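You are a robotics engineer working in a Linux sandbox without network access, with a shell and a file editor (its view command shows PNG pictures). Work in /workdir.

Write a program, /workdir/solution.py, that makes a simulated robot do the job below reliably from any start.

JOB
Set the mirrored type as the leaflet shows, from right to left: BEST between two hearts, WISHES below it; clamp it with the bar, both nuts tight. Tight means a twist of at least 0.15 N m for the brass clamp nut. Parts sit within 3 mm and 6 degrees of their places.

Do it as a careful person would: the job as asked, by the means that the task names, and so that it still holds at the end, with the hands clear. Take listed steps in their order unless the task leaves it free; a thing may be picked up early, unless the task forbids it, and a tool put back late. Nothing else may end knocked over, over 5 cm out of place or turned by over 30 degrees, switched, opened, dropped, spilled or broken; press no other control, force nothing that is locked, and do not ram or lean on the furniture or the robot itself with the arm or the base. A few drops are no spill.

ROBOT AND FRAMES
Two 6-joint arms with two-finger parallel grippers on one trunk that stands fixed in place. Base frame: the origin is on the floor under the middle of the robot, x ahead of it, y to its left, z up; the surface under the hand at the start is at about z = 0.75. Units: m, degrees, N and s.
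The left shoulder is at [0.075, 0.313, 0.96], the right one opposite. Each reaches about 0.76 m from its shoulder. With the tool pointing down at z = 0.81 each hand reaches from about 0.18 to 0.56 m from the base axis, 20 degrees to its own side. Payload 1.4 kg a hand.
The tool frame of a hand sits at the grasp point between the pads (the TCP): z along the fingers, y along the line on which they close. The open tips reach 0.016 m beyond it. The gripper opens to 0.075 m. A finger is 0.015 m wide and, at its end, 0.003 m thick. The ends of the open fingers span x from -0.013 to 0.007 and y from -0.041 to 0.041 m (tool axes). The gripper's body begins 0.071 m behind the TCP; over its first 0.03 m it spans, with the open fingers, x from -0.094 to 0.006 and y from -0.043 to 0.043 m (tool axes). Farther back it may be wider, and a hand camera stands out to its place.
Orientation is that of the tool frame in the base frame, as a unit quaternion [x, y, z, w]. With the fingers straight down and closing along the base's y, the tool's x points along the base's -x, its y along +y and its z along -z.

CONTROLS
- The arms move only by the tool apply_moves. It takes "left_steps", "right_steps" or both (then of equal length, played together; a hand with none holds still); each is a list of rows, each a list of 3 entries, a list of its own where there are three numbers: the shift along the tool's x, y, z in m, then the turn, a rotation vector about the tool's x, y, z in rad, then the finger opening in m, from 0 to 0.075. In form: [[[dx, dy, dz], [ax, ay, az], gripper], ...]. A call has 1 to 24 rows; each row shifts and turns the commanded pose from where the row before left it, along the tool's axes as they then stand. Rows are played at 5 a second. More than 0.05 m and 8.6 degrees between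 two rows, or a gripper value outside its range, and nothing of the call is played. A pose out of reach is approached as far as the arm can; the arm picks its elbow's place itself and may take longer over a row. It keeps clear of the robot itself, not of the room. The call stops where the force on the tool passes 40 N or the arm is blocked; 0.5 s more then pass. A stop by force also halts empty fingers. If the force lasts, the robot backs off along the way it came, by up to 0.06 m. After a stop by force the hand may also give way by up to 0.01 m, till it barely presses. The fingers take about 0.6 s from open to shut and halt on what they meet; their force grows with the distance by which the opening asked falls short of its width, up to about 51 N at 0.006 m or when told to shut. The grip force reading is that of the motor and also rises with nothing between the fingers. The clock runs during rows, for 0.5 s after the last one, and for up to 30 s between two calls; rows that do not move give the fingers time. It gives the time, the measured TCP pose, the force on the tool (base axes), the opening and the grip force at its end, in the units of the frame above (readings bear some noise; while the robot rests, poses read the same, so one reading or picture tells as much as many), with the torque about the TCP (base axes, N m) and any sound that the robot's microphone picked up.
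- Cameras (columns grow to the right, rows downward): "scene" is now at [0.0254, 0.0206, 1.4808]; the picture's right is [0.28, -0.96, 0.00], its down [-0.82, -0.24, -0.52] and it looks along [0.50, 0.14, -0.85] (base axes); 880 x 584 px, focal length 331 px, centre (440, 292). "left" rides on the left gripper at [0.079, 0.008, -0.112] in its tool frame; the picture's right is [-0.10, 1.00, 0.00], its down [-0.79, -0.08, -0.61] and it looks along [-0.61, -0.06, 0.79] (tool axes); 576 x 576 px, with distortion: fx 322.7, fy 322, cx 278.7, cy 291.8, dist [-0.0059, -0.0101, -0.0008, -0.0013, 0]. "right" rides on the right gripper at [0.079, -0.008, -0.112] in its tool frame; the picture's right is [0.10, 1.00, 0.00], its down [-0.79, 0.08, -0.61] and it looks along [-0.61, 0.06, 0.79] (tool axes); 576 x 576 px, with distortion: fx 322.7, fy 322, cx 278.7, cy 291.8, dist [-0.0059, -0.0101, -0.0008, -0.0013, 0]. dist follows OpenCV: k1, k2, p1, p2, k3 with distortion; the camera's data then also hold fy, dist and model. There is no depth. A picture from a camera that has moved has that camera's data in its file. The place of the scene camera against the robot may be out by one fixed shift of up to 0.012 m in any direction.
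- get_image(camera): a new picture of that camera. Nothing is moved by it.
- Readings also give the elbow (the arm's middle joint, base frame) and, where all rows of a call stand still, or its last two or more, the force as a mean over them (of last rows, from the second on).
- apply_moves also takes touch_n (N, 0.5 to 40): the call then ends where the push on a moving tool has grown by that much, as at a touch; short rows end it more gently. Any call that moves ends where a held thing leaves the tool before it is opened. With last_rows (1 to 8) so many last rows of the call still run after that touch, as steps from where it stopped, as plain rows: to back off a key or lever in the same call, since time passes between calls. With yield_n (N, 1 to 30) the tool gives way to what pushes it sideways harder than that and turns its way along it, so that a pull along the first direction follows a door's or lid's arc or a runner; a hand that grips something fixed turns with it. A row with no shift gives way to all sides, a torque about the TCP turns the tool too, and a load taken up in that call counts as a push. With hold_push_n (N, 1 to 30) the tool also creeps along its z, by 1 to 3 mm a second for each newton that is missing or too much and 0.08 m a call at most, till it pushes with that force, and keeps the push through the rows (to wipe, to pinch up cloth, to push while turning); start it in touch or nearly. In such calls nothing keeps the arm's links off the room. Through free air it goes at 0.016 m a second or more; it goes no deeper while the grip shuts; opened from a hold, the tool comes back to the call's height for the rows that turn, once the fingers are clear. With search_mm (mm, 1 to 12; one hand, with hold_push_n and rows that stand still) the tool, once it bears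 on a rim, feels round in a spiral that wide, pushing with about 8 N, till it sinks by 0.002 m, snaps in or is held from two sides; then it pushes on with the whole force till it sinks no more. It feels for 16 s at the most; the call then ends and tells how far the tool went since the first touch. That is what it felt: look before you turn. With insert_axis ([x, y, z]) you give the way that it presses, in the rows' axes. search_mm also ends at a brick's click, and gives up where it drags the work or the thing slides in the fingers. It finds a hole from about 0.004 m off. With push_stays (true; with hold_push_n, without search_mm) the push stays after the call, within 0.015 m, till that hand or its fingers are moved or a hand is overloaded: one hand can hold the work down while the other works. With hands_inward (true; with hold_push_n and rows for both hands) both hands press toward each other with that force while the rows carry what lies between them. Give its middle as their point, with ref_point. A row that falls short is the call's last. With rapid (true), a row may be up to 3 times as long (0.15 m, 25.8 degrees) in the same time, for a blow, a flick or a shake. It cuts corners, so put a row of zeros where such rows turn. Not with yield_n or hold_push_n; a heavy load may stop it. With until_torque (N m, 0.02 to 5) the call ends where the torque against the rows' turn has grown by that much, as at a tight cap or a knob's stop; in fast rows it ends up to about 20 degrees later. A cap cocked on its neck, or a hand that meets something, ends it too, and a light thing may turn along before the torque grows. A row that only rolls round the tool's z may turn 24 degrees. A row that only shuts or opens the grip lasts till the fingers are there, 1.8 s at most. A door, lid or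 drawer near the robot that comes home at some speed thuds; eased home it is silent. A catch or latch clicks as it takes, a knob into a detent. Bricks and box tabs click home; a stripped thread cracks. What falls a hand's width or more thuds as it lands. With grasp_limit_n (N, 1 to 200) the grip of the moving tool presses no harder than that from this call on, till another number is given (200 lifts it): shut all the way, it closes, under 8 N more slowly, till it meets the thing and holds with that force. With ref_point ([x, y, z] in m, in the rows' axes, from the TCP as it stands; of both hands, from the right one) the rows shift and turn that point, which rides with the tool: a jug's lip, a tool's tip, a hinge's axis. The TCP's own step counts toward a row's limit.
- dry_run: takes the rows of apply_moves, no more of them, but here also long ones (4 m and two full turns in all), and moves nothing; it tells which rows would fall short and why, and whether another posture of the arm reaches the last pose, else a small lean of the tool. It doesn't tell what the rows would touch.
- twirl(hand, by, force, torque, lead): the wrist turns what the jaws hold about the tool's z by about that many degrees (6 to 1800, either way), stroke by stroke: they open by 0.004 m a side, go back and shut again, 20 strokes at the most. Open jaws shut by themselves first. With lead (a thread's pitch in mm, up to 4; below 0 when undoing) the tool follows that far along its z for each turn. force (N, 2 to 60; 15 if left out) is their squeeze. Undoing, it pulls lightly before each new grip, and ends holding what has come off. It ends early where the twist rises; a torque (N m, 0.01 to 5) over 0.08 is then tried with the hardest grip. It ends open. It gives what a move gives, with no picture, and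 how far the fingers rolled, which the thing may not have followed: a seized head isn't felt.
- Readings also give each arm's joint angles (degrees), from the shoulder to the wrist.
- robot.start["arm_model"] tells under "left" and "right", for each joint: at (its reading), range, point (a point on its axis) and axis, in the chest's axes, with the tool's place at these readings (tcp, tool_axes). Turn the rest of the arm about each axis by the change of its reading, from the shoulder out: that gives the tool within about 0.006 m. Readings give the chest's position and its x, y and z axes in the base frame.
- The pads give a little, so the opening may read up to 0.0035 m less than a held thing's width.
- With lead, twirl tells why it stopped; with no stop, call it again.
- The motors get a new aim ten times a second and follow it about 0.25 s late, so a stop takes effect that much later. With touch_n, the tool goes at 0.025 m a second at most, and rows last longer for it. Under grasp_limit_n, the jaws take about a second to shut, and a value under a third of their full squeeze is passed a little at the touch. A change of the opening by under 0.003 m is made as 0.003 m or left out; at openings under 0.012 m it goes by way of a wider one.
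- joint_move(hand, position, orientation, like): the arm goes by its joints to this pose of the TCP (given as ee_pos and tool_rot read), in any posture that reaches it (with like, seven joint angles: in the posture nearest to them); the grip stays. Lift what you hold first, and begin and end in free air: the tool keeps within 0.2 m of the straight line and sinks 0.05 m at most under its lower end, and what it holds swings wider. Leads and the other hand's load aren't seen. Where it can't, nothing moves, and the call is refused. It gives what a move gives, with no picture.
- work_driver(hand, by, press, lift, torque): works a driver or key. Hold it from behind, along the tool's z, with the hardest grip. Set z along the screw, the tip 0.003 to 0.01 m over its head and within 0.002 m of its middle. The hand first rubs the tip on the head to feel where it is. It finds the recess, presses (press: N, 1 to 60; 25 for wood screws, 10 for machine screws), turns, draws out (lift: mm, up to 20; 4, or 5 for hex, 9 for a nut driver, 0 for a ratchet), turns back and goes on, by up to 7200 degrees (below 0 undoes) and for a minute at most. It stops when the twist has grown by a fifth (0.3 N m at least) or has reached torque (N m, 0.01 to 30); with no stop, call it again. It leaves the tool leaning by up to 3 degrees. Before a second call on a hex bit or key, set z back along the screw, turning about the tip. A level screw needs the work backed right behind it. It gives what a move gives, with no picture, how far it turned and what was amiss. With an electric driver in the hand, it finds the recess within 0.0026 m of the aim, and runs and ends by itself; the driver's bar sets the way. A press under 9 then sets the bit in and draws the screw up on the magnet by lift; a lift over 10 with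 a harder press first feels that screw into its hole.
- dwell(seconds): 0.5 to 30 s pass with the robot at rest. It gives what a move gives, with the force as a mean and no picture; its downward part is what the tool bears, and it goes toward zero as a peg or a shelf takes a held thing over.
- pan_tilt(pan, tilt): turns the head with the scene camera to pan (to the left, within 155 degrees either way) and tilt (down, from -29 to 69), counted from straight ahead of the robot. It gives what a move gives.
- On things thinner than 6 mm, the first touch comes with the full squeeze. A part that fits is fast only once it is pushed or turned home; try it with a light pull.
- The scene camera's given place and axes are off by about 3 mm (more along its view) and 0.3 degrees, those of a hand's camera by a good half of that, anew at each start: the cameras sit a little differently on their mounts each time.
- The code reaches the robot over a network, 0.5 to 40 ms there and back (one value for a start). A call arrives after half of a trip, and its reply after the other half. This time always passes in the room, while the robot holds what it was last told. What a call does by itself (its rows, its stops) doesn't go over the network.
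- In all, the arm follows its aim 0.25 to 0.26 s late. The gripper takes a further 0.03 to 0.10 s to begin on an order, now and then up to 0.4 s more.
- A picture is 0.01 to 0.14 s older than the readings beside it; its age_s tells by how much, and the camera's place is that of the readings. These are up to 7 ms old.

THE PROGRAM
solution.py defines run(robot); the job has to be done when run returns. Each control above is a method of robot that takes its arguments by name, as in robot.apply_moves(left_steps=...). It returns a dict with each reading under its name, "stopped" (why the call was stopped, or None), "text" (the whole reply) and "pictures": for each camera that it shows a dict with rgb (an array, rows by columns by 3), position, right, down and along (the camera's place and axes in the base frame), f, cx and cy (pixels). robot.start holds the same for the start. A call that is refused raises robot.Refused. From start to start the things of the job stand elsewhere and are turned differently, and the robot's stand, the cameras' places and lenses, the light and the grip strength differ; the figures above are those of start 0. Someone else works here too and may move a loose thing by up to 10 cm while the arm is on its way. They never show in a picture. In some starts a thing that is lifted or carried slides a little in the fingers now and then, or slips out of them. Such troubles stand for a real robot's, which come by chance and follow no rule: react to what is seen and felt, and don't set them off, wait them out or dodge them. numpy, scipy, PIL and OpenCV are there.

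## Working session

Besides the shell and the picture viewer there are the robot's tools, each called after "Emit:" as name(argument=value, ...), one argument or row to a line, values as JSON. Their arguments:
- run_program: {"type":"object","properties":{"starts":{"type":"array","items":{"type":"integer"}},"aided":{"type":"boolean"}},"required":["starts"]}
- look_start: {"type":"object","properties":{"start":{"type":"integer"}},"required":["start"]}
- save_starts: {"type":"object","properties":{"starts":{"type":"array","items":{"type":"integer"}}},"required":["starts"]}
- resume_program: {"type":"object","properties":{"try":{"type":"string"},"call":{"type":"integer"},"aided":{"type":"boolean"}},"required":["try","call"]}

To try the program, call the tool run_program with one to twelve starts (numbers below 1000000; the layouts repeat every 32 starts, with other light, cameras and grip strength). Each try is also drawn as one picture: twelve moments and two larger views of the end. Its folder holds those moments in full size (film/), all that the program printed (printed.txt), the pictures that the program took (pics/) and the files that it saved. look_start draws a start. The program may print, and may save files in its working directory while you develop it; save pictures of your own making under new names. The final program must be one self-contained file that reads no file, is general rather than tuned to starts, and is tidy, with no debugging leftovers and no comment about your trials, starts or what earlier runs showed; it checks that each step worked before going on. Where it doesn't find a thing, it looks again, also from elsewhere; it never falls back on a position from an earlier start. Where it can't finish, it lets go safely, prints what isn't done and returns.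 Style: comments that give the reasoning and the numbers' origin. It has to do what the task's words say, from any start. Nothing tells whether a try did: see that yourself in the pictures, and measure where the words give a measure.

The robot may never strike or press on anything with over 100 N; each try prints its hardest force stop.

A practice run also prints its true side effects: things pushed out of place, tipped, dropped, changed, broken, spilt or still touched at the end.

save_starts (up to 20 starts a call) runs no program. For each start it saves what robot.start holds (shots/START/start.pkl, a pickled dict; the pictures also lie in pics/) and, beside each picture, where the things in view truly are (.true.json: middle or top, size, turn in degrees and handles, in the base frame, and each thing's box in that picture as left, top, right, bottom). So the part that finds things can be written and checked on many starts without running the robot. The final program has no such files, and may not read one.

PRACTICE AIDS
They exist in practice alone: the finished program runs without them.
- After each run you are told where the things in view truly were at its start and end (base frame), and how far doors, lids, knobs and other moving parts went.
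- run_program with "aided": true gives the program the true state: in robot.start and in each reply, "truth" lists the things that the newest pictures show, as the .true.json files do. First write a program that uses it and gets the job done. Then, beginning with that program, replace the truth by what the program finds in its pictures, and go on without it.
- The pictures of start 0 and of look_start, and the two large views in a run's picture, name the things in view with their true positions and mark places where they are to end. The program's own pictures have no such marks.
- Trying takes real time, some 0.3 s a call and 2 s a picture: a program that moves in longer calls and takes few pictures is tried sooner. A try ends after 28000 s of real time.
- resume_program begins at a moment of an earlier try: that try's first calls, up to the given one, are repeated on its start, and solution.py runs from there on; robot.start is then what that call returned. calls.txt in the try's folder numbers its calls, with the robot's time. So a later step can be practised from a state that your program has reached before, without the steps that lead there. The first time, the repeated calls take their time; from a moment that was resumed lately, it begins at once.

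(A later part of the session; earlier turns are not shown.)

```bash
cd /workdir && cat src/n_bar.py src/l_handle.py
```

```text
# ---------------------------------------------------------------- the bar
# It is held near one end. That end's hole goes over its stud first, whose tapered tip finds it from
# 1.7 mm off. As the bar is then levelled, the rows of type lead the other hole to its stud.

STUD_HEIGHT = (STUD_TOP_Z - CHASE_Z) / MM
NEAR_HOLE = np.array([0, STUD_Y / MM - BAR_GRIP, -4]) * MM
BAR_SEAT = 2                                           # mm; its underside lies on the blocks' feet


def spot_bar(view, world):
    """Where the head's camera may show the bar: the pixels of its two ends. It is the reddest strip of its
    size. The desk's grain comes near that, but stands out less against both sides."""
    step, half = 3 * MM, 140
    grid = square(half * step, step).reshape(2 * half + 1, -1, 2)
    reddish = view.sample(view.channels[..., 2], view.project(apply(world.chase, grid @ [EX, EY])))
    best = (-np.inf, None)
    for yaw in range(0, 180, 2):
        places = grid @ about(EZ, yaw)[:2, :2].T
        strips = cv2.blur(view.sample(reddish, places / step + half), (5, 79))
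        scores = strips - 0.3 * np.maximum(np.roll(strips, 7, 1), np.roll(strips, -7, 1))
        scores[(np.abs(places + [0.04, 0]) > (0.19, 0.35)).any(-1)] = -np.inf      # off the free desk
        middle = places.reshape(-1, 2)[scores.argmax()]
        best = max(best, (scores.max(), pose(about(EZ, yaw), [*middle, 0])), key=lambda b: b[0])
    return view.project(apply(world.chase @ best[1], [[0, 0.12, 0], [0, -0.12, 0]]))


def bar_between(a, b):
    along = unit(a - b)
    across = unit(np.cross(along, EZ))
    return pose(np.stack([across, along, np.cross(across, along)], 1), (a + b) / 2 + along * BAR_GRIP * MM)


def fit_bar(views, world, starts):
    """The bar that fits these close views best, with its support as its merit."""
    higher = [one for part in world.parts for one in part.boxes if one[0][2, 3] > starts[0][2, 3]]
    views = [view.without(higher) for view in views]
    for view in views:
        trace(view)
    # The head's camera may have it a centimetre aside, where the board's edge would pass for one of its own.
    poses = np.array([T @ pose(about(EZ, turn), [aside * MM, 0, 0])
                      for T in starts for turn in (-2, -1, 0, 1, 2) for aside in range(-14, 15, 2)])
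    scores = sweep(views, Bar, poses, np.zeros((1, 3)))[:, 0].reshape(len(starts), -1)
    bars = [Bar(T) for T in (*starts, *poses.reshape(len(starts), -1, 4, 4)[np.arange(len(starts)), scores.argmax(1)])]
    for bar in bars:
        bar.pose = fit_pose(views, bar.edges, bar.pose, loose(8, 4), (10, 7, 5, 3, 2))[0]
    bar = max(bars, key=lambda bar: support(bar, views))
    bar.pose = slid(views, bar.pose, 40)
    bar.merit = refine(bar, views)
    # If it lies level, its height is known better from what it lies on: the rests, the board or the desk.
    ends = apply(bar.pose, [[0, 0, 0], OTHER_END[:3, 3]])
    for z in (CHASE_Z, BOARD_Z + 4 * MM, DESK_Z + 4 * MM):
        if np.abs(ends[:, 2] - z).max() < 4 * MM:
            bar.pose = bar_between(*(ends * [1, 1, 0] + z * EZ))
            bar.merit = refine(bar, views, loose((3, 3, 0.1), (0.05, 0.05, 2)))
    return bar


def over_studs(side, height, tilt=0.0, aside=(0, 0), twist=0.0):
    """The bar's pose in the chase's frame: the nearer hole so many mm over the chase's top and beside
    the stud on this side, and the far end raised by tilt degrees."""
    R = about(EZ, twist + 90 * (1 - side)) @ about(EX, -tilt)
    return pose(R, np.array([aside[0], side * STUD_Y / MM + aside[1], height]) * MM - R @ NEAR_HOLE)


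def laying_costs(hands, world, bar):
    """Of each grip for laying the bar. The last 4 mm it may fall, if the fingers meet the chase."""
    seats = [world.chase @ over_studs(side, BAR_SEAT + 4) for side in (1, -1)]
    costs = np.min([grip_costs(hands, world, bar, T, 6 * MM) for T in seats], 0)
    return costs + 1.5 * obliqueness(hands[0], seats[0] @ GRIPS[Bar].tools) ** 2


def next_aim(missed):
    """Where to come down next, in mm beside a stud, after missing it at these places: the likeliest
    spot, as the pictures give the aim only to about 2 mm."""
    places = square(7, 0.5)

    def finds(at):
        return np.exp(-((places - at) ** 2).sum(-1) / 1.7 ** 2)

    chance = np.exp(-0.5 * ((places / 2.0) ** 2).sum(1)) * np.prod([1 - 0.85 * finds(at) for at in missed], 0)
    return places[np.argmax(finds(places[:, None]) @ chance)]


def lay_bar(hand, world):
    bar = hand.part
    side = min((1, -1), key=lambda s: strain(hand, (world.chase @ over_studs(s, BAR_SEAT) @ hand.grip)[None])[0])

    def tool(*where):
        return world.seen @ over_studs(side, *where) @ hand.grip

    def pressing(push, *where):
        return hand.bearing(tool(*where), apply(world.seen @ over_studs(side, *where), NEAR_HOLE), -push * EZ)

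    def hole():
        return apply(inv(world.seen) @ hand.pose @ inv(hand.grip), NEAR_HOLE) / MM - [0, side * STUD_Y / MM, 0]

    def note_(tag):
        rel = inv(world.seen) @ hand.pose @ inv(hand.grip)
        dbg('   ' + tag, (apply(rel, NEAR_HOLE) - [0, side * STUD_Y, 0]) * 1000, (apply(rel @ OTHER_END, NEAR_HOLE) + [0, side * STUD_Y, 0]) * 1000, np.degrees(rotvec(over_studs(side, 0)[:3, :3].T @ rel[:3, :3])), hand.opening, truth(hand, 'bar'))

    hand.travel(tool(STUD_HEIGHT + 22, 8), world)
    missed = []
    for _ in range(12):
        aside = next_aim(missed)
        for height in (15, 9):
            hand.steer(tool(STUD_HEIGHT + height, 8, aside))
        view = hand.look()
        check_held(hand, view, world)
        see_chase(view, world, hand)
        hand.steer(tool(STUD_HEIGHT + 3, 8, aside))
        note_('hover')
        hand.play([pressing(push, height, 8, aside)
                   for push, height in ((0, 22), (0, 20), (0.5, 18), (1, 17), (2, 16), (2, 16))])
        note_('land')
        feel_range(hand, max(0.0, hole()[2] - STUD_HEIGHT - 0.5))
        missed.append(hole()[:2])
        if hole()[2] < STUD_HEIGHT - 1.5:
            # The hand stays where the stud has drawn it, as a side load would turn the bar onto a row.
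            aside = hole()[:2]
            hand.play([pressing(2, max(BAR_SEAT, 2 * tilt), tilt, aside) for tilt in (*np.arange(7, 0, -0.5), 0, 0)])
            note_('level')
            hand.play([pressing(4, BAR_SEAT, tilt, aside, twist)
                       for tilt, twist in ((-1, 1.5), (-1, -1.5), (-1, 0), (0, 0), (0, 0))])
            note_('press')
            if hole()[2] < STUD_HEIGHT / 2 + 2:      # what is left, it falls once it is let go
                break
        hand.go(hand.biased(tool(STUD_HEIGHT + 22, 8)), shift=0.01)
    else:
        raise Failure("the bar didn't go over its stud")
    bar.pose = world.chase @ over_studs(side, BAR_SEAT)
    world.parts.append(bar)
    let_go(hand, hand.width, 6 * MM)
# ---------------------------------------------------------------- taking and putting down

HELD_MERIT = 0.5      # the support from which a held part counts as seen; most have 0.6 to 0.8


class Changed(Failure):
    """A part isn't where or what it was thought to be, so the plan is made anew."""


class Lost(Failure):
    """A part has to be looked for anew."""

    def __init__(self, part, why="isn't where it should be"):
        super().__init__(f"the {part.name} {why}")
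        self.part = part


def check_place(view, world, part, reach=0.014):
    """Finds the part anew in a close view. Returns the support."""
    trace(view)
    moves = np.column_stack([square(reach, 1 * MM), np.zeros(len(square(reach, 1 * MM)))])
    poses = np.array([pose(about(EZ, turn) @ part.pose[:3, :3], part.pose[:3, 3]) for turn in range(-15, 16, 5)])
    scores = sweep([view], type(part), poses, moves) - 0.04 * np.linalg.norm(moves, axis=1) / reach
    starts = [part.pose] + [shifted(poses[k], moves[scores[k].argmax()]) for k in np.argsort(-scores.max(1))[:3]]
    if isinstance(part, Bar):      # its long edges fit as well after it has been moved lengthwise
        starts.append(slid([view], part.pose, 110))
    trials = []
    for start in starts:
        trial = copy.copy(part)
        trial.pose = start
        # One view tells little about the range; the height is known better from what the part lies on.
        trials.append((refine(trial, [view], loose(3 - 2.2 * np.abs(start[2, :3]), 2 + 4 * np.abs(start[2, :3]))), trial))
    merit, trial = max(trials, key=lambda t: t[0])
    if merit > 0.5:
        part.pose, part.glyph, part.evidence, part.merit = settled(trial, world), trial.glyph, trial.evidence, merit
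        if isinstance(part, Nut):
            read_face(part, view)
    return merit


def descend(hand, T, gap=None, heights=(0.025, 0.012, 0.0)):
    for height in heights:
        hand.steer(lifted(T, height), gap)


def take(move, world, part):
    hand, before, glyph = move.hand, part.pose, part.glyph
    hand.failures.append(before @ move.approach)      # till it has worked
    hand.travel(lifted(before @ move.approach, HOVER), world, min(OPEN, move.width + 0.035))
    part.screens = world.type_boxes
    if check_place(hand.look(), world, part) < 0.5:
        raise Lost(part)
    if isinstance(part, Nut):      # keep the grip's heading, whatever the turn of the fitted frame
        spins = np.array([part.pose @ pose(about(EZ, turn)) for turn in range(0, 360, 3)])
        part.pose = spins[np.argmin([angle(spin, before) for spin in spins])]
    T = part.pose @ move.approach
    spare = world.clearance(np.array([T, lifted(T, 0.015)]), move.width + move.slack, [part]).min()
    if (part.glyph != glyph or angle(before, part.pose) > 12 or distance(before, part.pose) > 0.02
            or hand.room(T) < 4 or spare < -1.5 * MM):
        if part.glyph != glyph or angle(before, part.pose) > 12:      # the grip wasn't at fault
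            hand.failures.pop()
        raise Changed(f"the {part.name} lies otherwise than it seemed")
    descend(hand, T, move.width + move.slack)
    if distance(hand.pose, T) > 3 * MM:
        hand.steer(T)
    off = inv(T) @ hand.pose
    dbg('   reached', off[:3, 3] * 1000)
    if distance(hand.pose, T) > 4 * MM:      # the fingers have come down on something
        raise Lost(part)
    hand.play([0.0] * 3)
    if isinstance(part, Block) and move.width + 2.5 * MM < hand.opening < 2 * FOOT_HALF * MM:
        # They have caught its foot. The joints' friction eats about half of this rise.
        hand.play([move.width + SLACK] * 2 + hand.line(hand.aim, lifted(hand.aim, 7 * MM), 0.003))
        off = inv(T) @ hand.pose
        dbg('   foot; again', off[:3, 3] * 1000)
        hand.play([0.0] * 3)
    if not -4 * MM < hand.opening - move.width < 2.5 * MM:
        dbg('   opening', hand.opening)
        let_go(hand, max(move.width, hand.opening))
        raise Lost(part)
    # The fingers centre the part and turn it toward their faces; the rest stays as it was reached.
    hand.grip = move.grip @ pose(rotation(rotvec(off[:3, :3]) * EY), off[:3, 3] * [1, 0, 1])
    hand.part, hand.width, hand.felt, part.screens = part, move.width, False, ()
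    world.parts.remove(part)
    hand.failures.pop()
    hand.go(lifted(hand.aim, HOVER), shift=0.02)
    check_held(hand, hand.look(), world)


def check_held(hand, view, world):
    """Fits the grip to the view. Between the flat pads a part may slide by some millimetres, but it
    keeps its turn, which one picture tells far worse than the taking did."""
    part, grip = copy.copy(hand.part), hand.grip
    if not hand.holding:
        raise Failure(f"the {part.name} has slipped out of the {hand.name} hand")
    view = copy.copy(view)
    view.free, view.nearness = np.ones_like(view.free), None
    trace(view)
    half = hand.width / MM / 2
    fingers = placed(view.tool, [box((-60, side * (half + 0.3), -60), (6.5, side * (half + 9), 16)) for side in (-1, 1)])
    part.pose, part.screens = view.tool @ inv(grip), fingers + world.type_boxes
    eye = apply(inv(part.pose), view.camera[:3, 3])
    across = unit(np.cross(grip[:3, 1], eye - apply(grip, 0.01 * EZ)))
    axes = np.stack([across, grip[:3, 1], np.cross(across, grip[:3, 1])], 1)      # the last one toward the camera
    edges = part.edges(eye)
    if len(edges) < 25:
        return
    moves = square(9, 0.4)
    moves = moves[np.abs(moves[:, 1]) < 3]
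    places = apply(part.pose, moves @ axes[:, :2].T * MM)
    shifts = np.rint(view.project(places) - view.project(part.pose[:3, 3])).astype(int)
    scores = nearness(view, apply(part.pose, edges[:, :3]), edges[:, 3:6] @ part.pose[:3, :3].T, shifts).mean(0) / 255
    part.pose = pose(part.pose[:3, :3], places[np.argmax(scores - np.abs(moves) @ [0.004, 0.01])])
    sigma = loose((1, 1, 0.01 if hand.felt else 2), (0.01, 0.01, part.swivel))
    part.pose = fit_pose([view], part.edges, part.pose, sigma, (3, 2, 2), axes=axes)[0]
    dbg('   held %.2f' % support(part, [view]), (inv(grip) @ inv(part.pose) @ view.tool)[:3, 3] * 1000)
    if support(part, [view]) > HELD_MERIT:
        hand.grip = inv(part.pose) @ view.tool


def feel_range(hand, over):
    """A part that lands so many mm too high has slid in the fingers along the camera's sight, which
    a picture hardly shows. Landings scatter by 0.7 mm."""
    if abs(over) > 1.5:
        sight = unit(TIP * EZ - hand.mount[:3, 3])
        slide = np.clip(over / max(-hand.pose[2, :3] @ sight, 0.4), -5, 8) * MM
        hand.grip, hand.felt = hand.grip @ pose(pos=-slide * sight), True
        dbg('   felt', over)


def let_go(hand, width, slack=SLACK):
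    """Takes the load off the arm, opens and rises."""
    hand.go(hand.biased(hand.pose))
    hand.play([], width + slack)
    if hand.opening > hand.gap + 0.8 * MM:      # they overshoot as they open, and have come back onto a block's foot
        hand.play([], hand.opening + 4 * MM)
    hand.part = None
    hand.go(lifted(hand.aim, HOVER), shift=0.015)


def set_aside(hand, world):
    """A move that puts what the hand holds down on the desk in any stance."""
    places, costs = stopovers(world, hand.part)
    if isinstance(hand.part, Nut):      # in any turn about its axis
        places = (places[:, None] @ [pose(about(EZ, turn)) for turn in range(0, 360, 15)]).reshape(-1, 4, 4)
        costs = np.repeat(costs, 24)
    # Failing all that, it is put down just as it is held, and may tumble.
    R = (hand.pose @ inv(hand.grip))[:3, :3]
    tumbles = [resting(hand.part, R, apply(T, hand.part.middle) - R @ hand.part.middle, DESK_Z) for T in places]
    places, costs = np.concatenate([places, tumbles]), np.append(costs, costs + 5)
    tools = places @ hand.grip
    costs = costs + strain(hand, tools)
    near = np.isfinite(costs)
    if near.any():      # where the fingers stick out under the part, they come down on the desk before it does
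        costs[near] += np.min([0.3 * up + crowding(world, lifted(tools[near], up * MM), hand.width + SLACK, hand.part)
                               for up in (3, 8, 14)], 0)
    if not np.isfinite(costs.min()):
        raise Failure(f"there is no place to put the {hand.part.name} down")
    return Move(costs.min(), hand, hand.grip, hand.grip, hand.width, SLACK, places[costs.argmin()], places[costs.argmin()])


def put_down(move, world):
    hand, part = move.hand, move.hand.part
    hand.travel(lifted(move.release @ hand.grip, HOVER), world)
    check_held(hand, hand.look(), world)
    T = move.release @ hand.grip
    descend(hand, T, heights=(0.025, 0.012, 0.003 + part.drop))
    hand.play([hand.bearing(T, T[:3, 3], -push * EZ) for push in (0, 1.5, 2.5)])
    part.pose = move.stopover
    world.parts.append(part)
    let_go(hand, move.width)
    hand.play([], min(OPEN, move.width + 0.035))
    if check_place(hand.look(), world, part) < 0.5:
        raise Lost(part)
```

```bash
cd /workdir && cat src/g_hand.py src/f_world.py
```

```text
# ---------------------------------------------------------------- one arm with its hand and camera

OPEN = 0.075
ROW_SHIFT, ROW_TURN = 0.045, 8.0      # a little under what a row may hold
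CALL_ROWS = 24
BODY_ROW = 385                        # from here down a hand's camera shows the gripper's body
TRAVEL_MARGIN = 0.012                 # a moving arm lags and cuts corners by about a centimetre
FIRST_JOINT_LAG = np.radians(0.12)    # how far it stops short, from its readings
JOINT_SPRINGS = np.array([80, 80, 80, 10, 10, 10.0])      # N m a radian: force readings over the joints' lag
# dry_run refuses poses in which the hand's outermost points come nearer to the chest than this.
CHEST_FRONT, CHEST_HALF = 0.14, 0.40
BULK = np.array([(104, 0, -128), (92, 0, -105), (-94, 45, -55), (-94, -45, -55), (-44, 45, -130), (-44, -45, -130),
                 (-80, 0, -195), (-8, 0, -195)]) * MM


def nudge(x):
    return pose(rotation(x[3:6]), x[:3])


def hide_hand(view, gap, levels=((17, 0, -12), (-12, -22, -36, -62))):
    for side, part in itertools.product((-1, 1), levels):
        view.hide(apply(view.tool, finger_points(gap, side, part)), 4)


class Hand:
    """Takes and gives true poses. The readings differ from these by the joints' offsets and a
    shift of the arm's base, which are fitted to pictures of the chase."""

    # Expected sizes: offsets of the six joints, the base's shift and turn, the camera's on its mount.
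    ERROR_SIGMA = np.concatenate([np.radians([0.8, 0.8, 0.8, 4, 4, 4]), loose(15, 0.7), loose(1.2, 0.2)])

    def __init__(self, robot, name):
        self.robot, self.name = robot, name
        self.side = 1.0 if name == "left" else -1.0
        self.reply = robot.start
        self.command = read_pose(robot.start, name)
        self.blank = View(robot.start["pictures"][name], BODY_ROW)      # for its lens and what the hand hides
        self.blank.tool = self.command
        hide_hand(self.blank, OPEN)
        self.mount = inv(self.command) @ self.blank.given
        self.errors = np.zeros(18)
        self.samples = []
        self.gap = OPEN
        self.margin = 0.05
        self.bias = np.zeros(6)       # shift and turn of the command that bring the tool to its aim
        self.part = self.grip = None  # what the hand holds, and the tool's pose in that part's frame
        self.width = 0.0              # of that part between the fingers
        self.felt = False             # whether its range from the camera is known by touch
        self.failures = []            # tool poses at which it has failed to take a part
        self.parking, self.parked = pose(tool_down(-20 * self.side), [0.27, 0.44 * self.side, 0.93]), False

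    # ---- true poses and readings

    def base(self, errors):
        origin = pose(pos=ARM_BASE[self.name])
        return origin @ nudge(errors[6:12]) @ inv(origin)

    def true_pose(self, q, errors=None):
        errors = self.errors if errors is None else errors
        return self.base(errors) @ forward(self.name, q + errors[:6])

    def joints(self, T):
        """The readings that put the tool at true poses (..., 4, 4), and the room to the arm's limits."""
        q, room = inverse(self.name, inv(self.base(self.errors)) @ T)
        q = q - self.errors[:6]
        return q, np.minimum(room, np.degrees(np.minimum(q - JOINT_LOW, JOINT_HIGH - q).min(-1)))

    def room(self, T):
        """Also to the robot's own body, for which 3 mm count as a degree, and to the end of the real
        arm's reach, which the readings don't show. The errors cancel within 2 mm straight ahead of the
        shoulder, so what is left of them there is the shift of the head camera's frame."""
        points = BULK @ np.swapaxes(T[..., :3, :3], -1, -2) + T[..., None, :3, 3]
        ahead = np.maximum(points[..., 0] - CHEST_FRONT, np.abs(points[..., 1]) - CHEST_HALF).min(-1)
        middle = pose(tool_down(0), ARM_BASE[self.name] + [0.39, 0, -0.11])
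        shift = (self.true_pose(inverse(self.name, middle)[0]) - middle) * [0, 0, 0, 1]
        return np.min([self.joints(T)[1], inverse(self.name, T - shift)[1], ahead / (3 * MM)], 0)

    @property
    def q(self):
        return inverse(self.name, read_pose(self.reply, self.name))[0]

    @property
    def pose(self):
        return self.true_pose(self.q)

    @property
    def aim(self):
        """The true pose that is commanded."""
        return self.true_pose(inverse(self.name, self.command)[0])

    @property
    def camera_in_tool(self):
        return self.mount @ nudge(self.errors[12:])

    @property
    def opening(self):
        return self.reply[self.name + "_finger_gap"]

    @property
    def holding(self):
        return self.part is not None and abs(self.opening - self.width) < 5 * MM

    def look(self):
        view = View(self.robot.get_image(camera=self.name)["pictures"][self.name], BODY_ROW)
        view.q = inverse(self.name, view.given @ inv(self.mount))[0]
        view.tool = self.true_pose(view.q)
        view.camera = view.tool @ self.camera_in_tool
        hide_hand(view, self.opening)
        return view

    def learn(self, view, seen, chase):
        """Refits the errors, given that the chase showed at the pose seen in this view."""
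        self.samples.append((view.q, inv(view.camera) @ seen))

        def misses(errors):
            mount, out = self.mount @ nudge(errors[12:]), []
            for q, local in self.samples:
                off = inv(chase) @ self.true_pose(q, errors) @ mount @ local
                # The joints' play leaves about 1 mm and 0.25 degrees that no fixed error explains.
                out.append(np.concatenate([off[:3, 3] / MM, cv2.Rodrigues(off[:3, :3])[0].ravel() / np.radians(0.25)]))
            return np.array(out)

        for _ in range(3):
            miss = misses(self.errors)
            jacobian = np.stack([(misses(self.errors + 1e-5 * d) - miss).ravel() / 1e-5 for d in np.eye(18)], 1)
            weight = np.repeat(1 / (1 + (miss ** 2).mean(1) / 4), 6) if len(miss) > 3 else np.ones(miss.size)
            self.errors = self.errors - np.linalg.solve(
                (jacobian.T * weight) @ jacobian + np.diag(self.ERROR_SIGMA ** -2),
                (jacobian.T * weight) @ miss.ravel() + self.errors / self.ERROR_SIGMA ** 2)

    # ---- moving

    def line(self, start, end, shift=ROW_SHIFT, turn=ROW_TURN):
        """The joints' readings along a straight way, one set a row."""
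        count = int(max(1, np.ceil(distance(start, end) / shift), np.ceil(angle(start, end) / turn)))
        return list(self.joints(np.array([between(start, end, (k + 1) / count) for k in range(count)]))[0])

    def swing(self, a, b):
        """Rows in which each joint turns evenly from readings a to b, which never leaves the reach."""
        poses = [forward(self.name, a + (b - a) * k / 8) for k in range(9)]
        steps = list(zip(poses, poses[1:]))
        count = max(8 * max(max(distance(*s) / ROW_SHIFT, angle(*s) / ROW_TURN) for s in steps),
                    np.degrees(np.abs(b - a)[:4]).max() / ROW_TURN)
        count = int(np.ceil(count - 1e-3))
        return [a + (b - a) * (k + 1) / count for k in range(count)]

    def play(self, path, gap=None):
        """Plays joint readings as rows; a plain number among them is a row that only sets the opening.
        A stop is a failure."""
        self.gap, self.parked = self.gap if gap is None else gap, False
        steps, last = [], self.command
        for item in path if len(path) else [self.gap]:
            if np.isscalar(item):
                self.gap = item
                steps.append((None, item))
                continue
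            T = forward(self.name, item)
            count = int(max(1, np.ceil(distance(last, T) / 0.049), np.ceil(angle(last, T) / 8.4)))
            steps += [(between(last, T, (k + 1) / count), self.gap) for k in range(count)]
            last = T
        for first in range(0, len(steps), CALL_ROWS):
            rows, command = [], self.command
            for T, opening in steps[first:first + CALL_ROWS]:
                # Rows are rounded here, so that the command that is kept is the one that is played.
                step = np.eye(4) if T is None else inv(command) @ T
                shift, turn = step[:3, 3].round(4), rotvec(step[:3, :3]).round(3)
                rows.append([shift.tolist(), turn.tolist(), float(opening)])
                command = command @ pose(rotation(turn), shift)
            self.reply = self.robot.apply_moves(**{self.name + "_steps": rows})
            self.command = command
            why = self.reply["stopped"]
            if why or "out of reach" in self.reply["text"]:
                dbg('   STOP', why, self.reply[self.name + '_ft_torque'], '' if why else self.reply['text'][250:700])
                self.resync()
                # A wrist that lags under a twist is reported as out of reach, too; then it still arrives.
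                if not why and distance(command, self.command) < 0.015 and angle(command, self.command) < 5:
                    continue
                # A part that has just been let go may still be reported as leaving the fingers.
                if why and "left the tool" in why and self.part is None and self.gap > 0:
                    ahead = [q for q in path if not np.isscalar(q)]
                    return self.play(ahead[np.argmin([np.abs(q - self.q).max() for q in ahead]):] if ahead else [])
                raise Failure(f"the {self.name} hand was stopped: {why or 'a pose was out of its reach'}")

    def resync(self):
        """After a stop of either arm the robot's command isn't known; this sets it to where the tool is."""
        self.command = read_pose(self.reply, self.name)
        try:
            self.reply = self.robot.joint_move(hand=self.name, position=list(self.reply[self.name + "_ee_pos"]),
                                               orientation=list(self.reply[self.name + "_tool_rot"]),
                                               like=list(self.reply[self.name + "_joint angles"]))
        except self.robot.Refused:
            pass

    def go(self, T, gap=None, shift=ROW_SHIFT):
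        self.play(self.line(self.aim, T, shift), gap)

    def biased(self, T):
        return pose(rotation(self.bias[3:]) @ T[:3, :3], T[:3, 3] + self.bias[:3])

    def steer(self, T, gap=None, shift=0.01, by_way_of=()):
        """Goes to T in free air and learns the bias of the command. Weight and friction leave the
        tool up to a centimetre off, by much the same in steps of one direction. Returns how far
        over T the tool has come to rest."""
        stops = [self.aim] + [self.biased(stop) for stop in (*by_way_of, T)]
        path = [q for a, b in zip(stops, stops[1:]) for q in self.line(a, b, shift)]
        if by_way_of:
            path.insert(0, gap)
        else:      # the first joint hardly moves on the way down, so it is led by its friction's angle
            path[-1][0] += FIRST_JOINT_LAG * np.tanh((self.joints(T)[0][0] - self.q[0]) / np.radians(0.1))
        self.play(path, gap)
        now = self.pose
        self.bias = self.bias + 0.7 * np.concatenate([T[:3, 3] - now[:3, 3], rotvec(T[:3, :3] @ now[:3, :3].T)])
        return now[2, 3] - T[2, 3]

    def bearing(self, T, point, force):
        """The command with which the tool stays at T while it presses with this force at this point."""
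        q = self.joints(self.biased(T))[0]
        frames = joint_frames(self.name, q + self.errors[:6])
        torques = [(frame[:3, :3] @ axis) @ np.cross(point - frame[:3, 3], force) for frame, axis in zip(frames, JOINT_AXES)]
        return q + torques / JOINT_SPRINGS

    def raised(self, T, by, ahead):
        """Higher up and farther ahead, but drawn in toward the shoulder as far as the reach asks for."""
        inward = unit((ARM_BASE[self.name] - T[:3, 3]) * [1, 1, 0])
        ahead = np.clip(ahead - T[0, 3], 0, 0.1)
        options = np.array([shifted(T, by * (EZ + pull * inward) + ahead * EX) for pull in (0.0, 0.2, 0.5, 1.0)])
        return options[np.argmax(np.minimum(self.room(options), 8))]

    def route(self, T, world, gap):
        """The lowest way to T that keeps the margin, or else the one that comes nearest to it."""
        start, best = self.aim, (-np.inf, None)
        carried = None if self.part is None else apply(inv(self.grip), self.part.hull)
        low = min(start[2, 3], T[2, 3])
        for rise, ahead in itertools.product((0.0, 0.025, 0.05, 0.08, 0.12), (0.0, 0.36)):
            ends = [self.raised(end, max(0.0, rise - 0.7 * (end[2, 3] - low)), ahead) for end in (start, T)]
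            stops = self.joints(np.array([start] + ends + [T]))[0]
            fine = np.concatenate([np.linspace(a, b, 2 + int(np.degrees(np.abs(b - a) * [3, 3, 3, 2, 2, 1]).max() / 5))
                                   for a, b in zip(stops, stops[1:])])
            tools = np.array([self.true_pose(q) for q in fine])
            spare = world.clearance(tools, gap, carried=carried, limit=self.margin + 0.01)
            # Near its ends the way can't have more room than the ends themselves.
            steps = [np.linalg.norm(tools[:, :3, 3] - end[:3, 3], axis=1) for end in (start, T)]
            wanted = np.minimum(self.margin, np.minimum(spare[0] + 0.2 * steps[0], spare[-1] + 0.2 * steps[1]) - 2 * MM)
            room = self.room(np.concatenate([tools, ends]))
            merit = min(0.0, (spare - wanted).min(), (room.min() - min(4, room[0] - 0.5, self.room(T) - 0.5)) * MM)
            if merit > best[0]:
                best = merit, [q for a, b in zip(stops, stops[1:]) for q in self.swing(a, b)]
            if best[0] == 0:
                break
        if best[0] < -0.6 * self.margin:
            raise Failure(f"there is no free way for the {self.name} hand")
        return best[1]

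    def travel(self, T, world, gap=None):
        wide = self.opening if self.part is not None else max(self.gap, self.gap if gap is None else gap)
        self.bias = np.zeros(6)
        self.play(self.route(T, world, wide), gap)

    def park(self, world):
        if not self.parked:
            self.travel(self.parking, world)
            self.parked = True

    def viewpoint(self, target, R, away, lead=25.0):
        """The tool pose at which the camera sees the target from that far, lead degrees off the
        fingers' line; about 25 puts it in the free part of the picture, above the fingertips."""
        sight = R @ np.array([-np.sin(np.radians(lead)), 0.0, np.cos(np.radians(lead))])
        return pose(R, target - away * sight - R @ self.mount[:3, 3])
# ---------------------------------------------------------------- what stands on the desk

class World:
    """The parts, and the fixed things as they were measured from the chase's top, in mm."""

    def __init__(self, chase):
        self.chase, self.parts = chase, []
        self.seen = chase      # as a hand's camera last showed it; the loose board may creep a little
        self.unseen = []       # where parts may lie that aren't known yet
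        self.doubts = []       # where a part was thought to be that a close look didn't bear out
        desk, board, studs = ((z - CHASE_Z) / MM for z in (DESK_Z, BOARD_Z, STUD_TOP_Z))
        self.ground = placed(chase, [box((-600, -900, -200), (600, 900, desk)), box((-65, -330, -200), (125, 330, board))])
        self.studs = placed(chase, [box((-3, y - 3, 0), (3, y + 3, studs)) for y in (-STUD_Y / MM, STUD_Y / MM)])
        brackets = [box((26 * x, 105 * y, -50), (53 * x, 133 * y, 0)) for x in (-1, 1) for y in (-1, 1)]
        self.frame = placed(chase, brackets + [box((-45, -125, -50), (45, 125, 0))])
        # Behind the board: the leaflet, which leans back by 28 degrees, a box, an organiser and pens.
        leaflet = placed(pose(about(EY, 28), [0.135, 0, desk * MM]), [box((0, 172, -50), (100, 600, 305))])
        self.behind = placed(chase, leaflet + [box((225, -70, -50), (500, 172, 70)), box((178, -240, -50), (500, -140, 85)),
                                               box((205, -700, -50), (500, -70, 150))])
        self.rests = placed(chase, [box((78, y - 5, board), (114, y + 5, -4)) for y in (-60, 60)])
        # What shows edges in a picture without being a loose part: solid things, and the outlines of
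        # the board and of the desk's front, and the board's label.
        self.scenery = (self.studs + self.rests + placed(chase, [box((-54, -134, board), (54, 134, 0)),
                                                                 box((-61, 248, board), (-46, 325, board))]))
        outlines = [rectangle(0.095, 0.33, z * MM, 0.03) for z in (board, desk)] + [rectangle(0.3, 0.9, desk * MM, 0.045)]
        self.lines = [apply(chase, np.linspace(a, b, 30))
                      for outline in outlines for a, b in zip(outline, np.roll(outline, 1, 0))]

    @property
    def type(self):
        """The blocks that are set, by pocket."""
        return {part.pocket: part for part in self.parts if isinstance(part, Block) and part.home}

    @property
    def type_boxes(self):
        return [one for k in self.type for one in placed(self.seen @ seat(k), Block.shape)]

    @property
    def bar(self):
        return next((part for part in self.parts if isinstance(part, Bar)), None)

    def on_chase(self, part):
        return (np.abs(apply(inv(self.chase) @ part.pose, part.middle)[:2]) < CHASE_HALF).all()

    def floor(self, points):
        """The height of what lies under each point."""
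        local = apply(inv(self.chase), points)[..., :2]

        def within(middle, half):
            return (np.abs(local - middle[:2]) < half).all(-1)

        on_type = np.any([within(POCKETS[k], 0.012) for k in self.type] + [within(EZ, 0)], 0)
        return np.select([on_type, within(EZ, CHASE_HALF), within(0.03 * EX, (0.095, 0.33))],
                         [TYPE_TOP_Z, CHASE_Z, BOARD_Z], DESK_Z)

    def boxes(self, but=()):
        return (self.ground + self.studs + self.rests + self.frame + self.behind + self.unseen
                + [one for part in self.parts if part not in but for one in part.boxes])

    def clearance(self, tools, gap, but=(), carried=None, limit=0.03):
        """For each of the tool poses (n, 4, 4), the least distance that the hand has to spare.
        carried are further points in tool axes."""
        points, keep = gripper_points(gap)
        if carried is not None:
            points, keep = np.concatenate([points, carried]), np.append(keep, np.full(len(carried), 2 * MM))
        spread = points @ tools[:, :3, :3].transpose(0, 2, 1) + tools[:, None, :3, 3]
        return (gaps(spread, self.boxes(but), limit) - keep).min(1)
```

```bash
cd /workdir && cat src/j_find.py
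```

```text
# ---------------------------------------------------------------- finding parts in pictures

REACH_PX = 4.0      # an edge this far from the model's no longer counts
BORDER = 50         # pixels round the maps, so that a shifted model may hang over


def trace(view):
    """Gives the view its sharp edges, and for 8 directions a map of the nearness (0 to 255) of one."""
    if view.nearness is not None:
        return
    weighted = view.channels[..., :2] * np.float32([1.0, 0.85])
    gx, gy = (cv2.Sobel(weighted, cv2.CV_32F, *d, scale=0.125) for d in ((1, 0), (0, 1)))
    size = np.hypot(gx, gy)
    # A shadow's slope stays when it is blurred; a real edge's falls to half.
    sharp = size - np.hypot(cv2.GaussianBlur(gx, (0, 0), 2.0), cv2.GaussianBlur(gy, (0, 0), 2.0))
    warm = sharp[..., 1] > sharp[..., 0]
    gx, gy, sharp = (np.where(warm, a[..., 1], a[..., 0]) for a in (gx, gy, sharp))
    grain = np.median(np.abs(sharp[view.free > 0])) * np.maximum(1.0, 90 / view.smooth[..., 1])
    view.edges = (cv2.Canny((gx * 4000).astype(np.int16), (gy * 4000).astype(np.int16), 60, 120, L2gradient=True) > 0) \
        & (sharp > 0.004 + 2.0 * grain) & (view.free > 0)
    direction = np.arctan2(gy, gx) / (np.pi / 8)
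    maps = []
    for k in range(8):
        like = view.edges & (np.abs((direction - k + 4) % 8 - 4) < 1.1)
        far = cv2.distanceTransform((~like).astype(np.uint8), cv2.DIST_L2, 3)
        maps.append(np.where(view.free > 0, 255 * np.maximum(0, 1 - far / REACH_PX), UNKNOWN).astype(np.uint8))
    view.nearness = np.pad(maps, ((0, 0), (BORDER, BORDER), (BORDER, BORDER)), constant_values=UNKNOWN)


UNKNOWN = 100      # what a hidden edge counts: more than bare wood, less than a match


def nearness(view, points, tangents, shifts):
    """The nearness of a like edge for each point and each shift in whole pixels."""
    px = view.project(points)
    along = view.project(points + 0.2 * MM * tangents) - px
    bins = np.rint(np.arctan2(along[:, 1], along[:, 0]) / (np.pi / 8) + 4).astype(int) % 8
    _, h, w = view.nearness.shape
    x, y = np.clip(np.rint(px).astype(int) + BORDER, 0, [w - 1, h - 1]).T
    return view.nearness.take(((bins * h + y) * w + x)[:, None] + (shifts[:, 1] * w + shifts[:, 0]), mode="clip")


def square(reach, step):
    line = np.arange(-int(reach / step + 1e-6), int(reach / step + 1e-6) + 1) * step
    return np.stack(np.meshgrid(line, line), -1).reshape(-1, 2)


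def sweep(views, kind, poses, moves):
    """How well the kind's outline fits in each of the poses, shifted by each of the moves."""
    total, count, middle = np.zeros((len(poses), len(moves))), np.zeros(len(poses)), poses[:, :3, 3].mean(0)
    for view in views:
        eyes = np.einsum("nij,ni->nj", poses[:, :3, :3], view.camera[:3, 3] - poses[:, :3, 3])
        which, edge = np.nonzero(kind.visible(kind.coarse, eyes[:, None]))
        points, tangents = (np.einsum("nij,nj->ni", poses[which, :3, :3], kind.coarse[edge, k:k + 3]) for k in (0, 3))
        shifts = np.rint(view.project(middle + moves) - view.project(middle)).astype(int)
        values = nearness(view, points + poses[which, :3, 3], tangents, shifts)
        total += np.add.reduceat(values, np.searchsorted(which, np.arange(len(poses))), dtype=np.uint16)
        count += np.bincount(which, minlength=len(poses))
    return total / count[:, None] / 255


# The face is sampled 7 mm beyond the letter: cut off by a poor pose, a T would read as I and an E as F.
FACE_STEP = 0.5 * MM
FACE_LINE = (np.arange(68) - 33.5) * FACE_STEP
FACE = np.stack(np.broadcast_arrays(FACE_LINE[:, None], FACE_LINE[None, :], 14.6 * MM), -1)
LETTER = np.s_[16:-16, 16:-16]      # the part of it that has to be in sight


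def letter_template(outlines):
    sheet = np.full((42 * 8, 38 * 8), 255, np.uint8)      # 21 by 19 mm of the face, drawn 8 times as fine
    cv2.fillPoly(sheet, [np.rint(o[:, 1::-1] / FACE_STEP * 8 + [151.5, 167.5]).astype(np.int32) for o in outlines], 0)
    return cv2.GaussianBlur(cv2.resize(sheet, (38, 42), interpolation=cv2.INTER_AREA).astype(np.float32), (0, 0), 1.1)


TEMPLATES = {name: letter_template(outlines) for name, outlines in OUTLINES.items()}


def letter_match(face, glyph):
    """The match at shifts of a quarter step, fine enough for the H, whose crossbar is 0.3 mm off its middle."""
    match = cv2.matchTemplate(face, TEMPLATES[glyph], cv2.TM_CCOEFF_NORMED)
    return cv2.resize(match, None, fx=4, fy=4, interpolation=cv2.INTER_CUBIC)


def read_letter(T, views):
    """The glyph, its match (1 is perfect), the pose with the glyph the right way up, and the weight of
    the evidence; the weight is 0 where no view shows the face. Seen at under 24 degrees, a W blurs into a heart."""
    names, matches, weight = list(TEMPLATES), np.zeros((2, len(TEMPLATES))), 0.0
    for view in views:
        sight = apply(inv(T), view.camera[:3, 3]) - EZ * LETTER_TOP * MM
        px = view.project(apply(T, FACE))
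        if unit(sight)[2] > 0.4 and view.sees(px[LETTER], 1).mean() > 0.95:
            face = view.sample(view.smooth[..., 1], px)
            trust = (unit(sight)[2] * 0.2 / np.linalg.norm(sight)) ** 2
            matches += trust * np.array([[letter_match(image, name).max() for name in names]
                                         for image in (face, face[::-1, ::-1].copy())])
            weight += trust
    turned, best = np.unravel_index(matches.argmax(), matches.shape)
    return names[best], matches.max() / max(weight, 1e-6), T @ HALF_TURN if turned else T, weight


def relief(T, view):
    """How far, in percent, the brightness on this face of a nut strays from an even slope between its
    hole and its rim, wherever within 4 mm that is least. The plain face mostly has under 2, the collar
    3 to 20, by where the light comes from."""
    spokes = np.array([ring(radius, 5, 60)[:, :3] for radius in np.arange(5, 9.6, 0.25)])
    spokes = spokes + (square(4.2 * MM, 0.7 * MM) @ [EX, EY])[:, None, None]
    light = np.log(view.sample(view.smooth[..., 1], view.project(apply(T, spokes))))
    light = sum(np.roll(light, k, 2) for k in range(-3, 4)) / 7
    return 100 * np.percentile(np.abs((light[:, :-8] + light[:, 8:]) / 2 - light[:, 4:-4]).max(1), 75, axis=1).min()


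def read_face(nut, view):
    """Turns the nut's frame over if this close view shows that its collar is on the other side."""
    eye = apply(inv(nut.pose), view.camera[:3, 3])
    T = nut.pose if eye[2] > 0 else nut.pose @ FLIP
    if abs(unit(eye)[2]) > 0.45 and view.sees(view.project(apply(T, ring(9, 5, 12)[:, :3]))).all():
        dbg('   relief %.1f' % relief(T, view), eye[2] > 0, nut.evidence)
        nut.pose = nut.pose @ nut.weigh(np.sign(eye[2]) * np.clip(3 * np.log(3.5 / relief(T, view)), -4, 4))


def support(part, views):
    """How well the views bear the part out, from 0 to 1: the share of its edges that show. Each view
    may be off by 2 pixels."""
    total, count, shifts = 0.0, 0.0, square(2, 1)
    for view in views:
        edges = part.edges(apply(inv(part.pose), view.camera[:3, 3]))
        edges = edges[view.sees(view.project(apply(part.pose, edges[:, :3])))]
        if len(edges) < 25:
            continue
        values = nearness(view, apply(part.pose, edges[:, :3]), edges[:, 3:6] @ part.pose[:3, :3].T, shifts) / 255
        shares = np.clip(2.2 * values - 0.9, 0, 1).mean(0)
        total, count = total + shares.max() * len(edges), count + len(edges)
    return total / (count + 8)


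def slid(views, T, reach=12):
    """A bar's pose, moved lengthwise by up to reach mm to where its ends fit best."""
    along = np.arange(-reach, reach + 0.1, 0.5)
    poses = np.array([T @ pose(pos=y * MM * EY) for y in along])
    return poses[np.argmax(sweep(views, Bar, poses, np.zeros((1, 3)))[:, 0] - 0.0005 * np.abs(along))]


def refine(part, views, sigma=loose(3, 8), radii=(4, 3, 2)):
    """Fits the part's pose, reads a block's letter, and returns the support."""
    prior = part.pose
    part.pose = fit_pose(views, part.edges, part.pose, sigma, radii)[0]
    if isinstance(part, Bar):
        part.pose = fit_pose(views, part.edges, slid(views, part.pose), sigma, (3, 2))[0]
    if isinstance(part, Block):
        glyph, match, T, weight = read_letter(part.pose, views)
        # Right readings match by 0.9 or so, wrong ones by up to 0.76.
        if weight > max(0.1, 1.2 * part.evidence) and match > 0.77:
            part.glyph, part.evidence = glyph, weight
            part.pose = fit_pose(views, part.edges, T, sigma, (3, 2), prior=prior @ inv(part.pose) @ T)[0]
        elif weight > 0.5 and match < 0.7:
            return support(part, views) - 0.15
    return support(part, views)


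def plain_floor(world, point):
    """The floor's height, or None where a part could lean on a step."""
    floors = world.floor(point + square(0.012, 0.012) @ [EX, EY])
    return None if np.ptp(floors) else floors[0]


def settled(part, world):
    """The part's pose, made to lie exactly in a stance that it is near. A nut's tilt may show 15
    degrees off, so it counts only beside a step."""
    T, within = part.pose.copy(), 8
    if isinstance(part, Nut):      # it looks the same in any turn about its axis, so x is made level
        x = unit(np.cross(EZ, T[:3, 2]) + 1e-3 * np.cross(T[:3, 1], T[:3, 2]))
        T[:3, :3] = np.stack([x, np.cross(T[:3, 2], x), T[:3, 2]], 1)
        T = T @ FLIP if T[2, 2] < 0 and not part.evidence else T      # till a close view shows its collar
        within = 20 if plain_floor(world, T[:3, 3]) else 8
    for (stance, _), mirror in itertools.product(part.stances, SIGNS):
        level = stance[2] * [*mirror[:2], 1]
        if T[2, :3] @ level > np.cos(np.radians(within)):
            T[:3, :3] = T[:3, :3] @ rotation(np.cross(level, T[2, :3]))
    return T


def resting(kind, R, spot, floor):
    return pose(R, [spot[0], spot[1], floor - (kind.hull @ R[2]).min()])


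def resting_poses(kind, world, spot, reach, step=10):
    """How a part of this kind can lie near the spot: flat, or leaning on an edge."""
    x, y, _ = apply(inv(world.chase), spot)
    beyond = {(-1, 0): -0.065 - x, (1, 0): x - 0.125, (0, 1): y - 0.33, (0, -1): -0.33 - y}
    floors = [(z, np.eye(3)) for z in np.unique(world.floor(spot + square(0.7 * reach, 0.7 * reach) @ [EX, EY]))]
    for out, gap in beyond.items():
        if gap == max(beyond.values()) and abs(gap - 0.012) < reach:
            axis = world.chase[:3, :3] @ np.cross(EZ, [*out, 0])
            floors += [(DESK_Z, about(axis, tilt)) for tilt in ((23,) if kind is Block else (25, 47))]
    if (np.abs([x, y]) < CHASE_HALF).all():      # with one edge in a pocket, or on the type
        floors += [(CHASE_Z - 5 * MM, world.chase[:3, :3] @ about(sign * axis, 20) @ world.chase[:3, :3].T)
                   for axis in (EX, EY) for sign in (1, -1)]
    poses = []
    for (z, lean), (stance, period) in itertools.product(floors, kind.stances):
        for yaw in range(0, max(period, 1), step):
            R = lean @ about(EZ, yaw) @ stance
            poses.append(resting(kind, R, spot, z))
    return np.array(poses)


def showing(views, spot, most=4):
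    """The views that show the spot's surroundings, the most complete and nearest first."""
    around = spot + np.column_stack([square(0.02, 0.01), np.zeros(25)])
    seen = [(view.sees(view.project(around)).mean(), np.linalg.norm(view.camera[:3, 3] - spot), view) for view in views]
    seen.sort(key=lambda s: s[1] / (s[0] + 0.01) ** 2)
    return [view for share, away, view in seen if share > 0.6 and away < 0.42][:most]


def reread(block, views, world):
    """Corrects a letter that these views, two or more, show to be another."""
    views, trial = showing(views, block.pose[:3, 3]), copy.copy(block)
    trial.glyph, trial.evidence = None, 0.0
    for view in views:
        trace(view)
    if len(views) > 1 and refine(trial, views) > 0.55 and trial.glyph not in (None, block.glyph):
        dbg('   reread', block.name, trial.name)
        block.pose, block.glyph, block.evidence = settled(trial, world), trial.glyph, trial.evidence


def warmth(part, views):
    """The colour that the part shows. Wood and brass are warm; patterns in the carpet or the paper aren't."""
    inner = apply(part.pose, 0.7 * part.hull)
    return np.median([np.percentile(np.log(view.sample(view.smooth, view.project(inner))) @ MIX[:, 1], 60)
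                      for view in views])


def identify(views, world, spot, kinds=(Block, Nut), reach=0.018):
    """The part that fits best near the spot, and its support."""
    views, best = showing(views, spot), (0.0, None)
    moves = np.column_stack([square(reach, 2 * MM), np.zeros(len(square(reach, 2 * MM)))])
    for kind in kinds if views else ():
        poses = resting_poses(kind, world, spot, reach)
        scores = sweep(views, kind, poses, moves)
        tried = []
        for k in np.argsort(-scores.max(1)):
            T = shifted(poses[k], moves[scores[k].argmax()])
            if scores[k].max() < max(0.42, scores.max() - 0.1) or len(tried) == (6 if kind is Block else 2):
                break
            if all(min(angle(T, other), angle(T @ HALF_TURN, other)) > 13 or distance(T, other) > 6 * MM for other in tried):
                tried.append(T)
                part = kind(T)
                part.screens = world.type_boxes
                merit = refine(part, views) * (warmth(part, views) > kind.warmth)
                best = max(best, (merit, part), key=lambda b: b[0])
    return best


def clutter(view, world, parts):
    """The length of unexplained edge per area round each pixel, in 1/pixel."""
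    trace(view)
    clean = view.without(world.scenery)
    # The chase is grey but for its arrow, so what is warmer in colour there lies on it.
    top = view.without(placed(world.chase, [box((-44, -124, -1), (44, 124, 0))]), 0).free < view.free
    if top.any():
        warm = np.log(view.smooth[top]) @ MIX[:, 1]
        top[top] = warm > np.percentile(warm, 10) + 0.4
        clean.free |= cv2.dilate(top.astype(np.uint8), np.ones((7, 7), np.uint8)) & view.free
        clean.hide(apply(world.chase, ARROW), 6)
    for part in parts:
        clean.hide(apply(part.pose, part.hull), 5)
    for line in world.lines:
        local = apply(inv(view.camera), line)
        cv2.polylines(clean.free, [np.rint(view.pixels(local[local[:, 2] > 0.03])).astype(np.int32)], False, 0, 9)
    return cv2.GaussianBlur((view.edges * clean.free).astype(np.float32), (0, 0), 11)


def discover(views, world, spots):
    """Adds to the world the parts that the views show near these spots."""
    cells = np.unique(np.rint((spots[:, None, :2] + square(0.02, 0.004)).reshape(-1, 2) / 0.004), axis=0) * 0.004
    cells = cells @ [EX, EY]
    cells = cells[apply(inv(world.chase), cells)[:, 0] > DESK_FRONT + 0.008]
    cells[:, 2] = np.maximum(world.floor(cells) + 0.009, DESK_Z + 0.018)
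    pixels = [view.project(cells) for view in views]
    ranges = np.array([np.linalg.norm(cells - view.camera[:3, 3], axis=1) for view in views])
    seen = np.array([view.sees(px, 10) for view, px in zip(views, pixels)]) & (ranges < 0.42)
    untried, busy = np.ones(len(cells), bool), None
    for _ in range(40):
        if busy is None:
            busy = np.array([view.sample(clutter(view, world, world.parts), px) * view.focal[0]
                             for view, px in zip(views, pixels)])
            busy = (np.sqrt(busy / ranges * MM) * seen).sum(0) ** 2 / (seen.sum(0) + 0.2) ** 2
        best = np.argmax(busy * untried)
        if busy[best] * untried[best] < 0.03:
            break
        merit, part = identify(views, world, cells[best])
        apart = part is not None and all(distance(part.pose, other.pose) > 0.016 for other in world.parts)
        if merit > 0.55 and apart:
            part.pose = settled(part, world)
            lying = resting(part, part.pose[:3, :3], part.pose[:3, 3], plain_floor(world, part.pose[:3, 3]) or 0.0)
            part.pose = lying if distance(lying, part.pose) < 4.5 * MM else part.pose
            part.merit = merit - 0.1 * sum(distance(part.pose, doubt) < 0.012 for doubt in world.doubts)
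            world.parts.append(part)
            dbg('   found', part.name, '%.2f' % part.merit, ((inv(world.chase) @ part.pose)[:3, 3] * 1000).round())
            busy = None
        untried &= np.linalg.norm(cells - cells[best], axis=1) > 0.014
```

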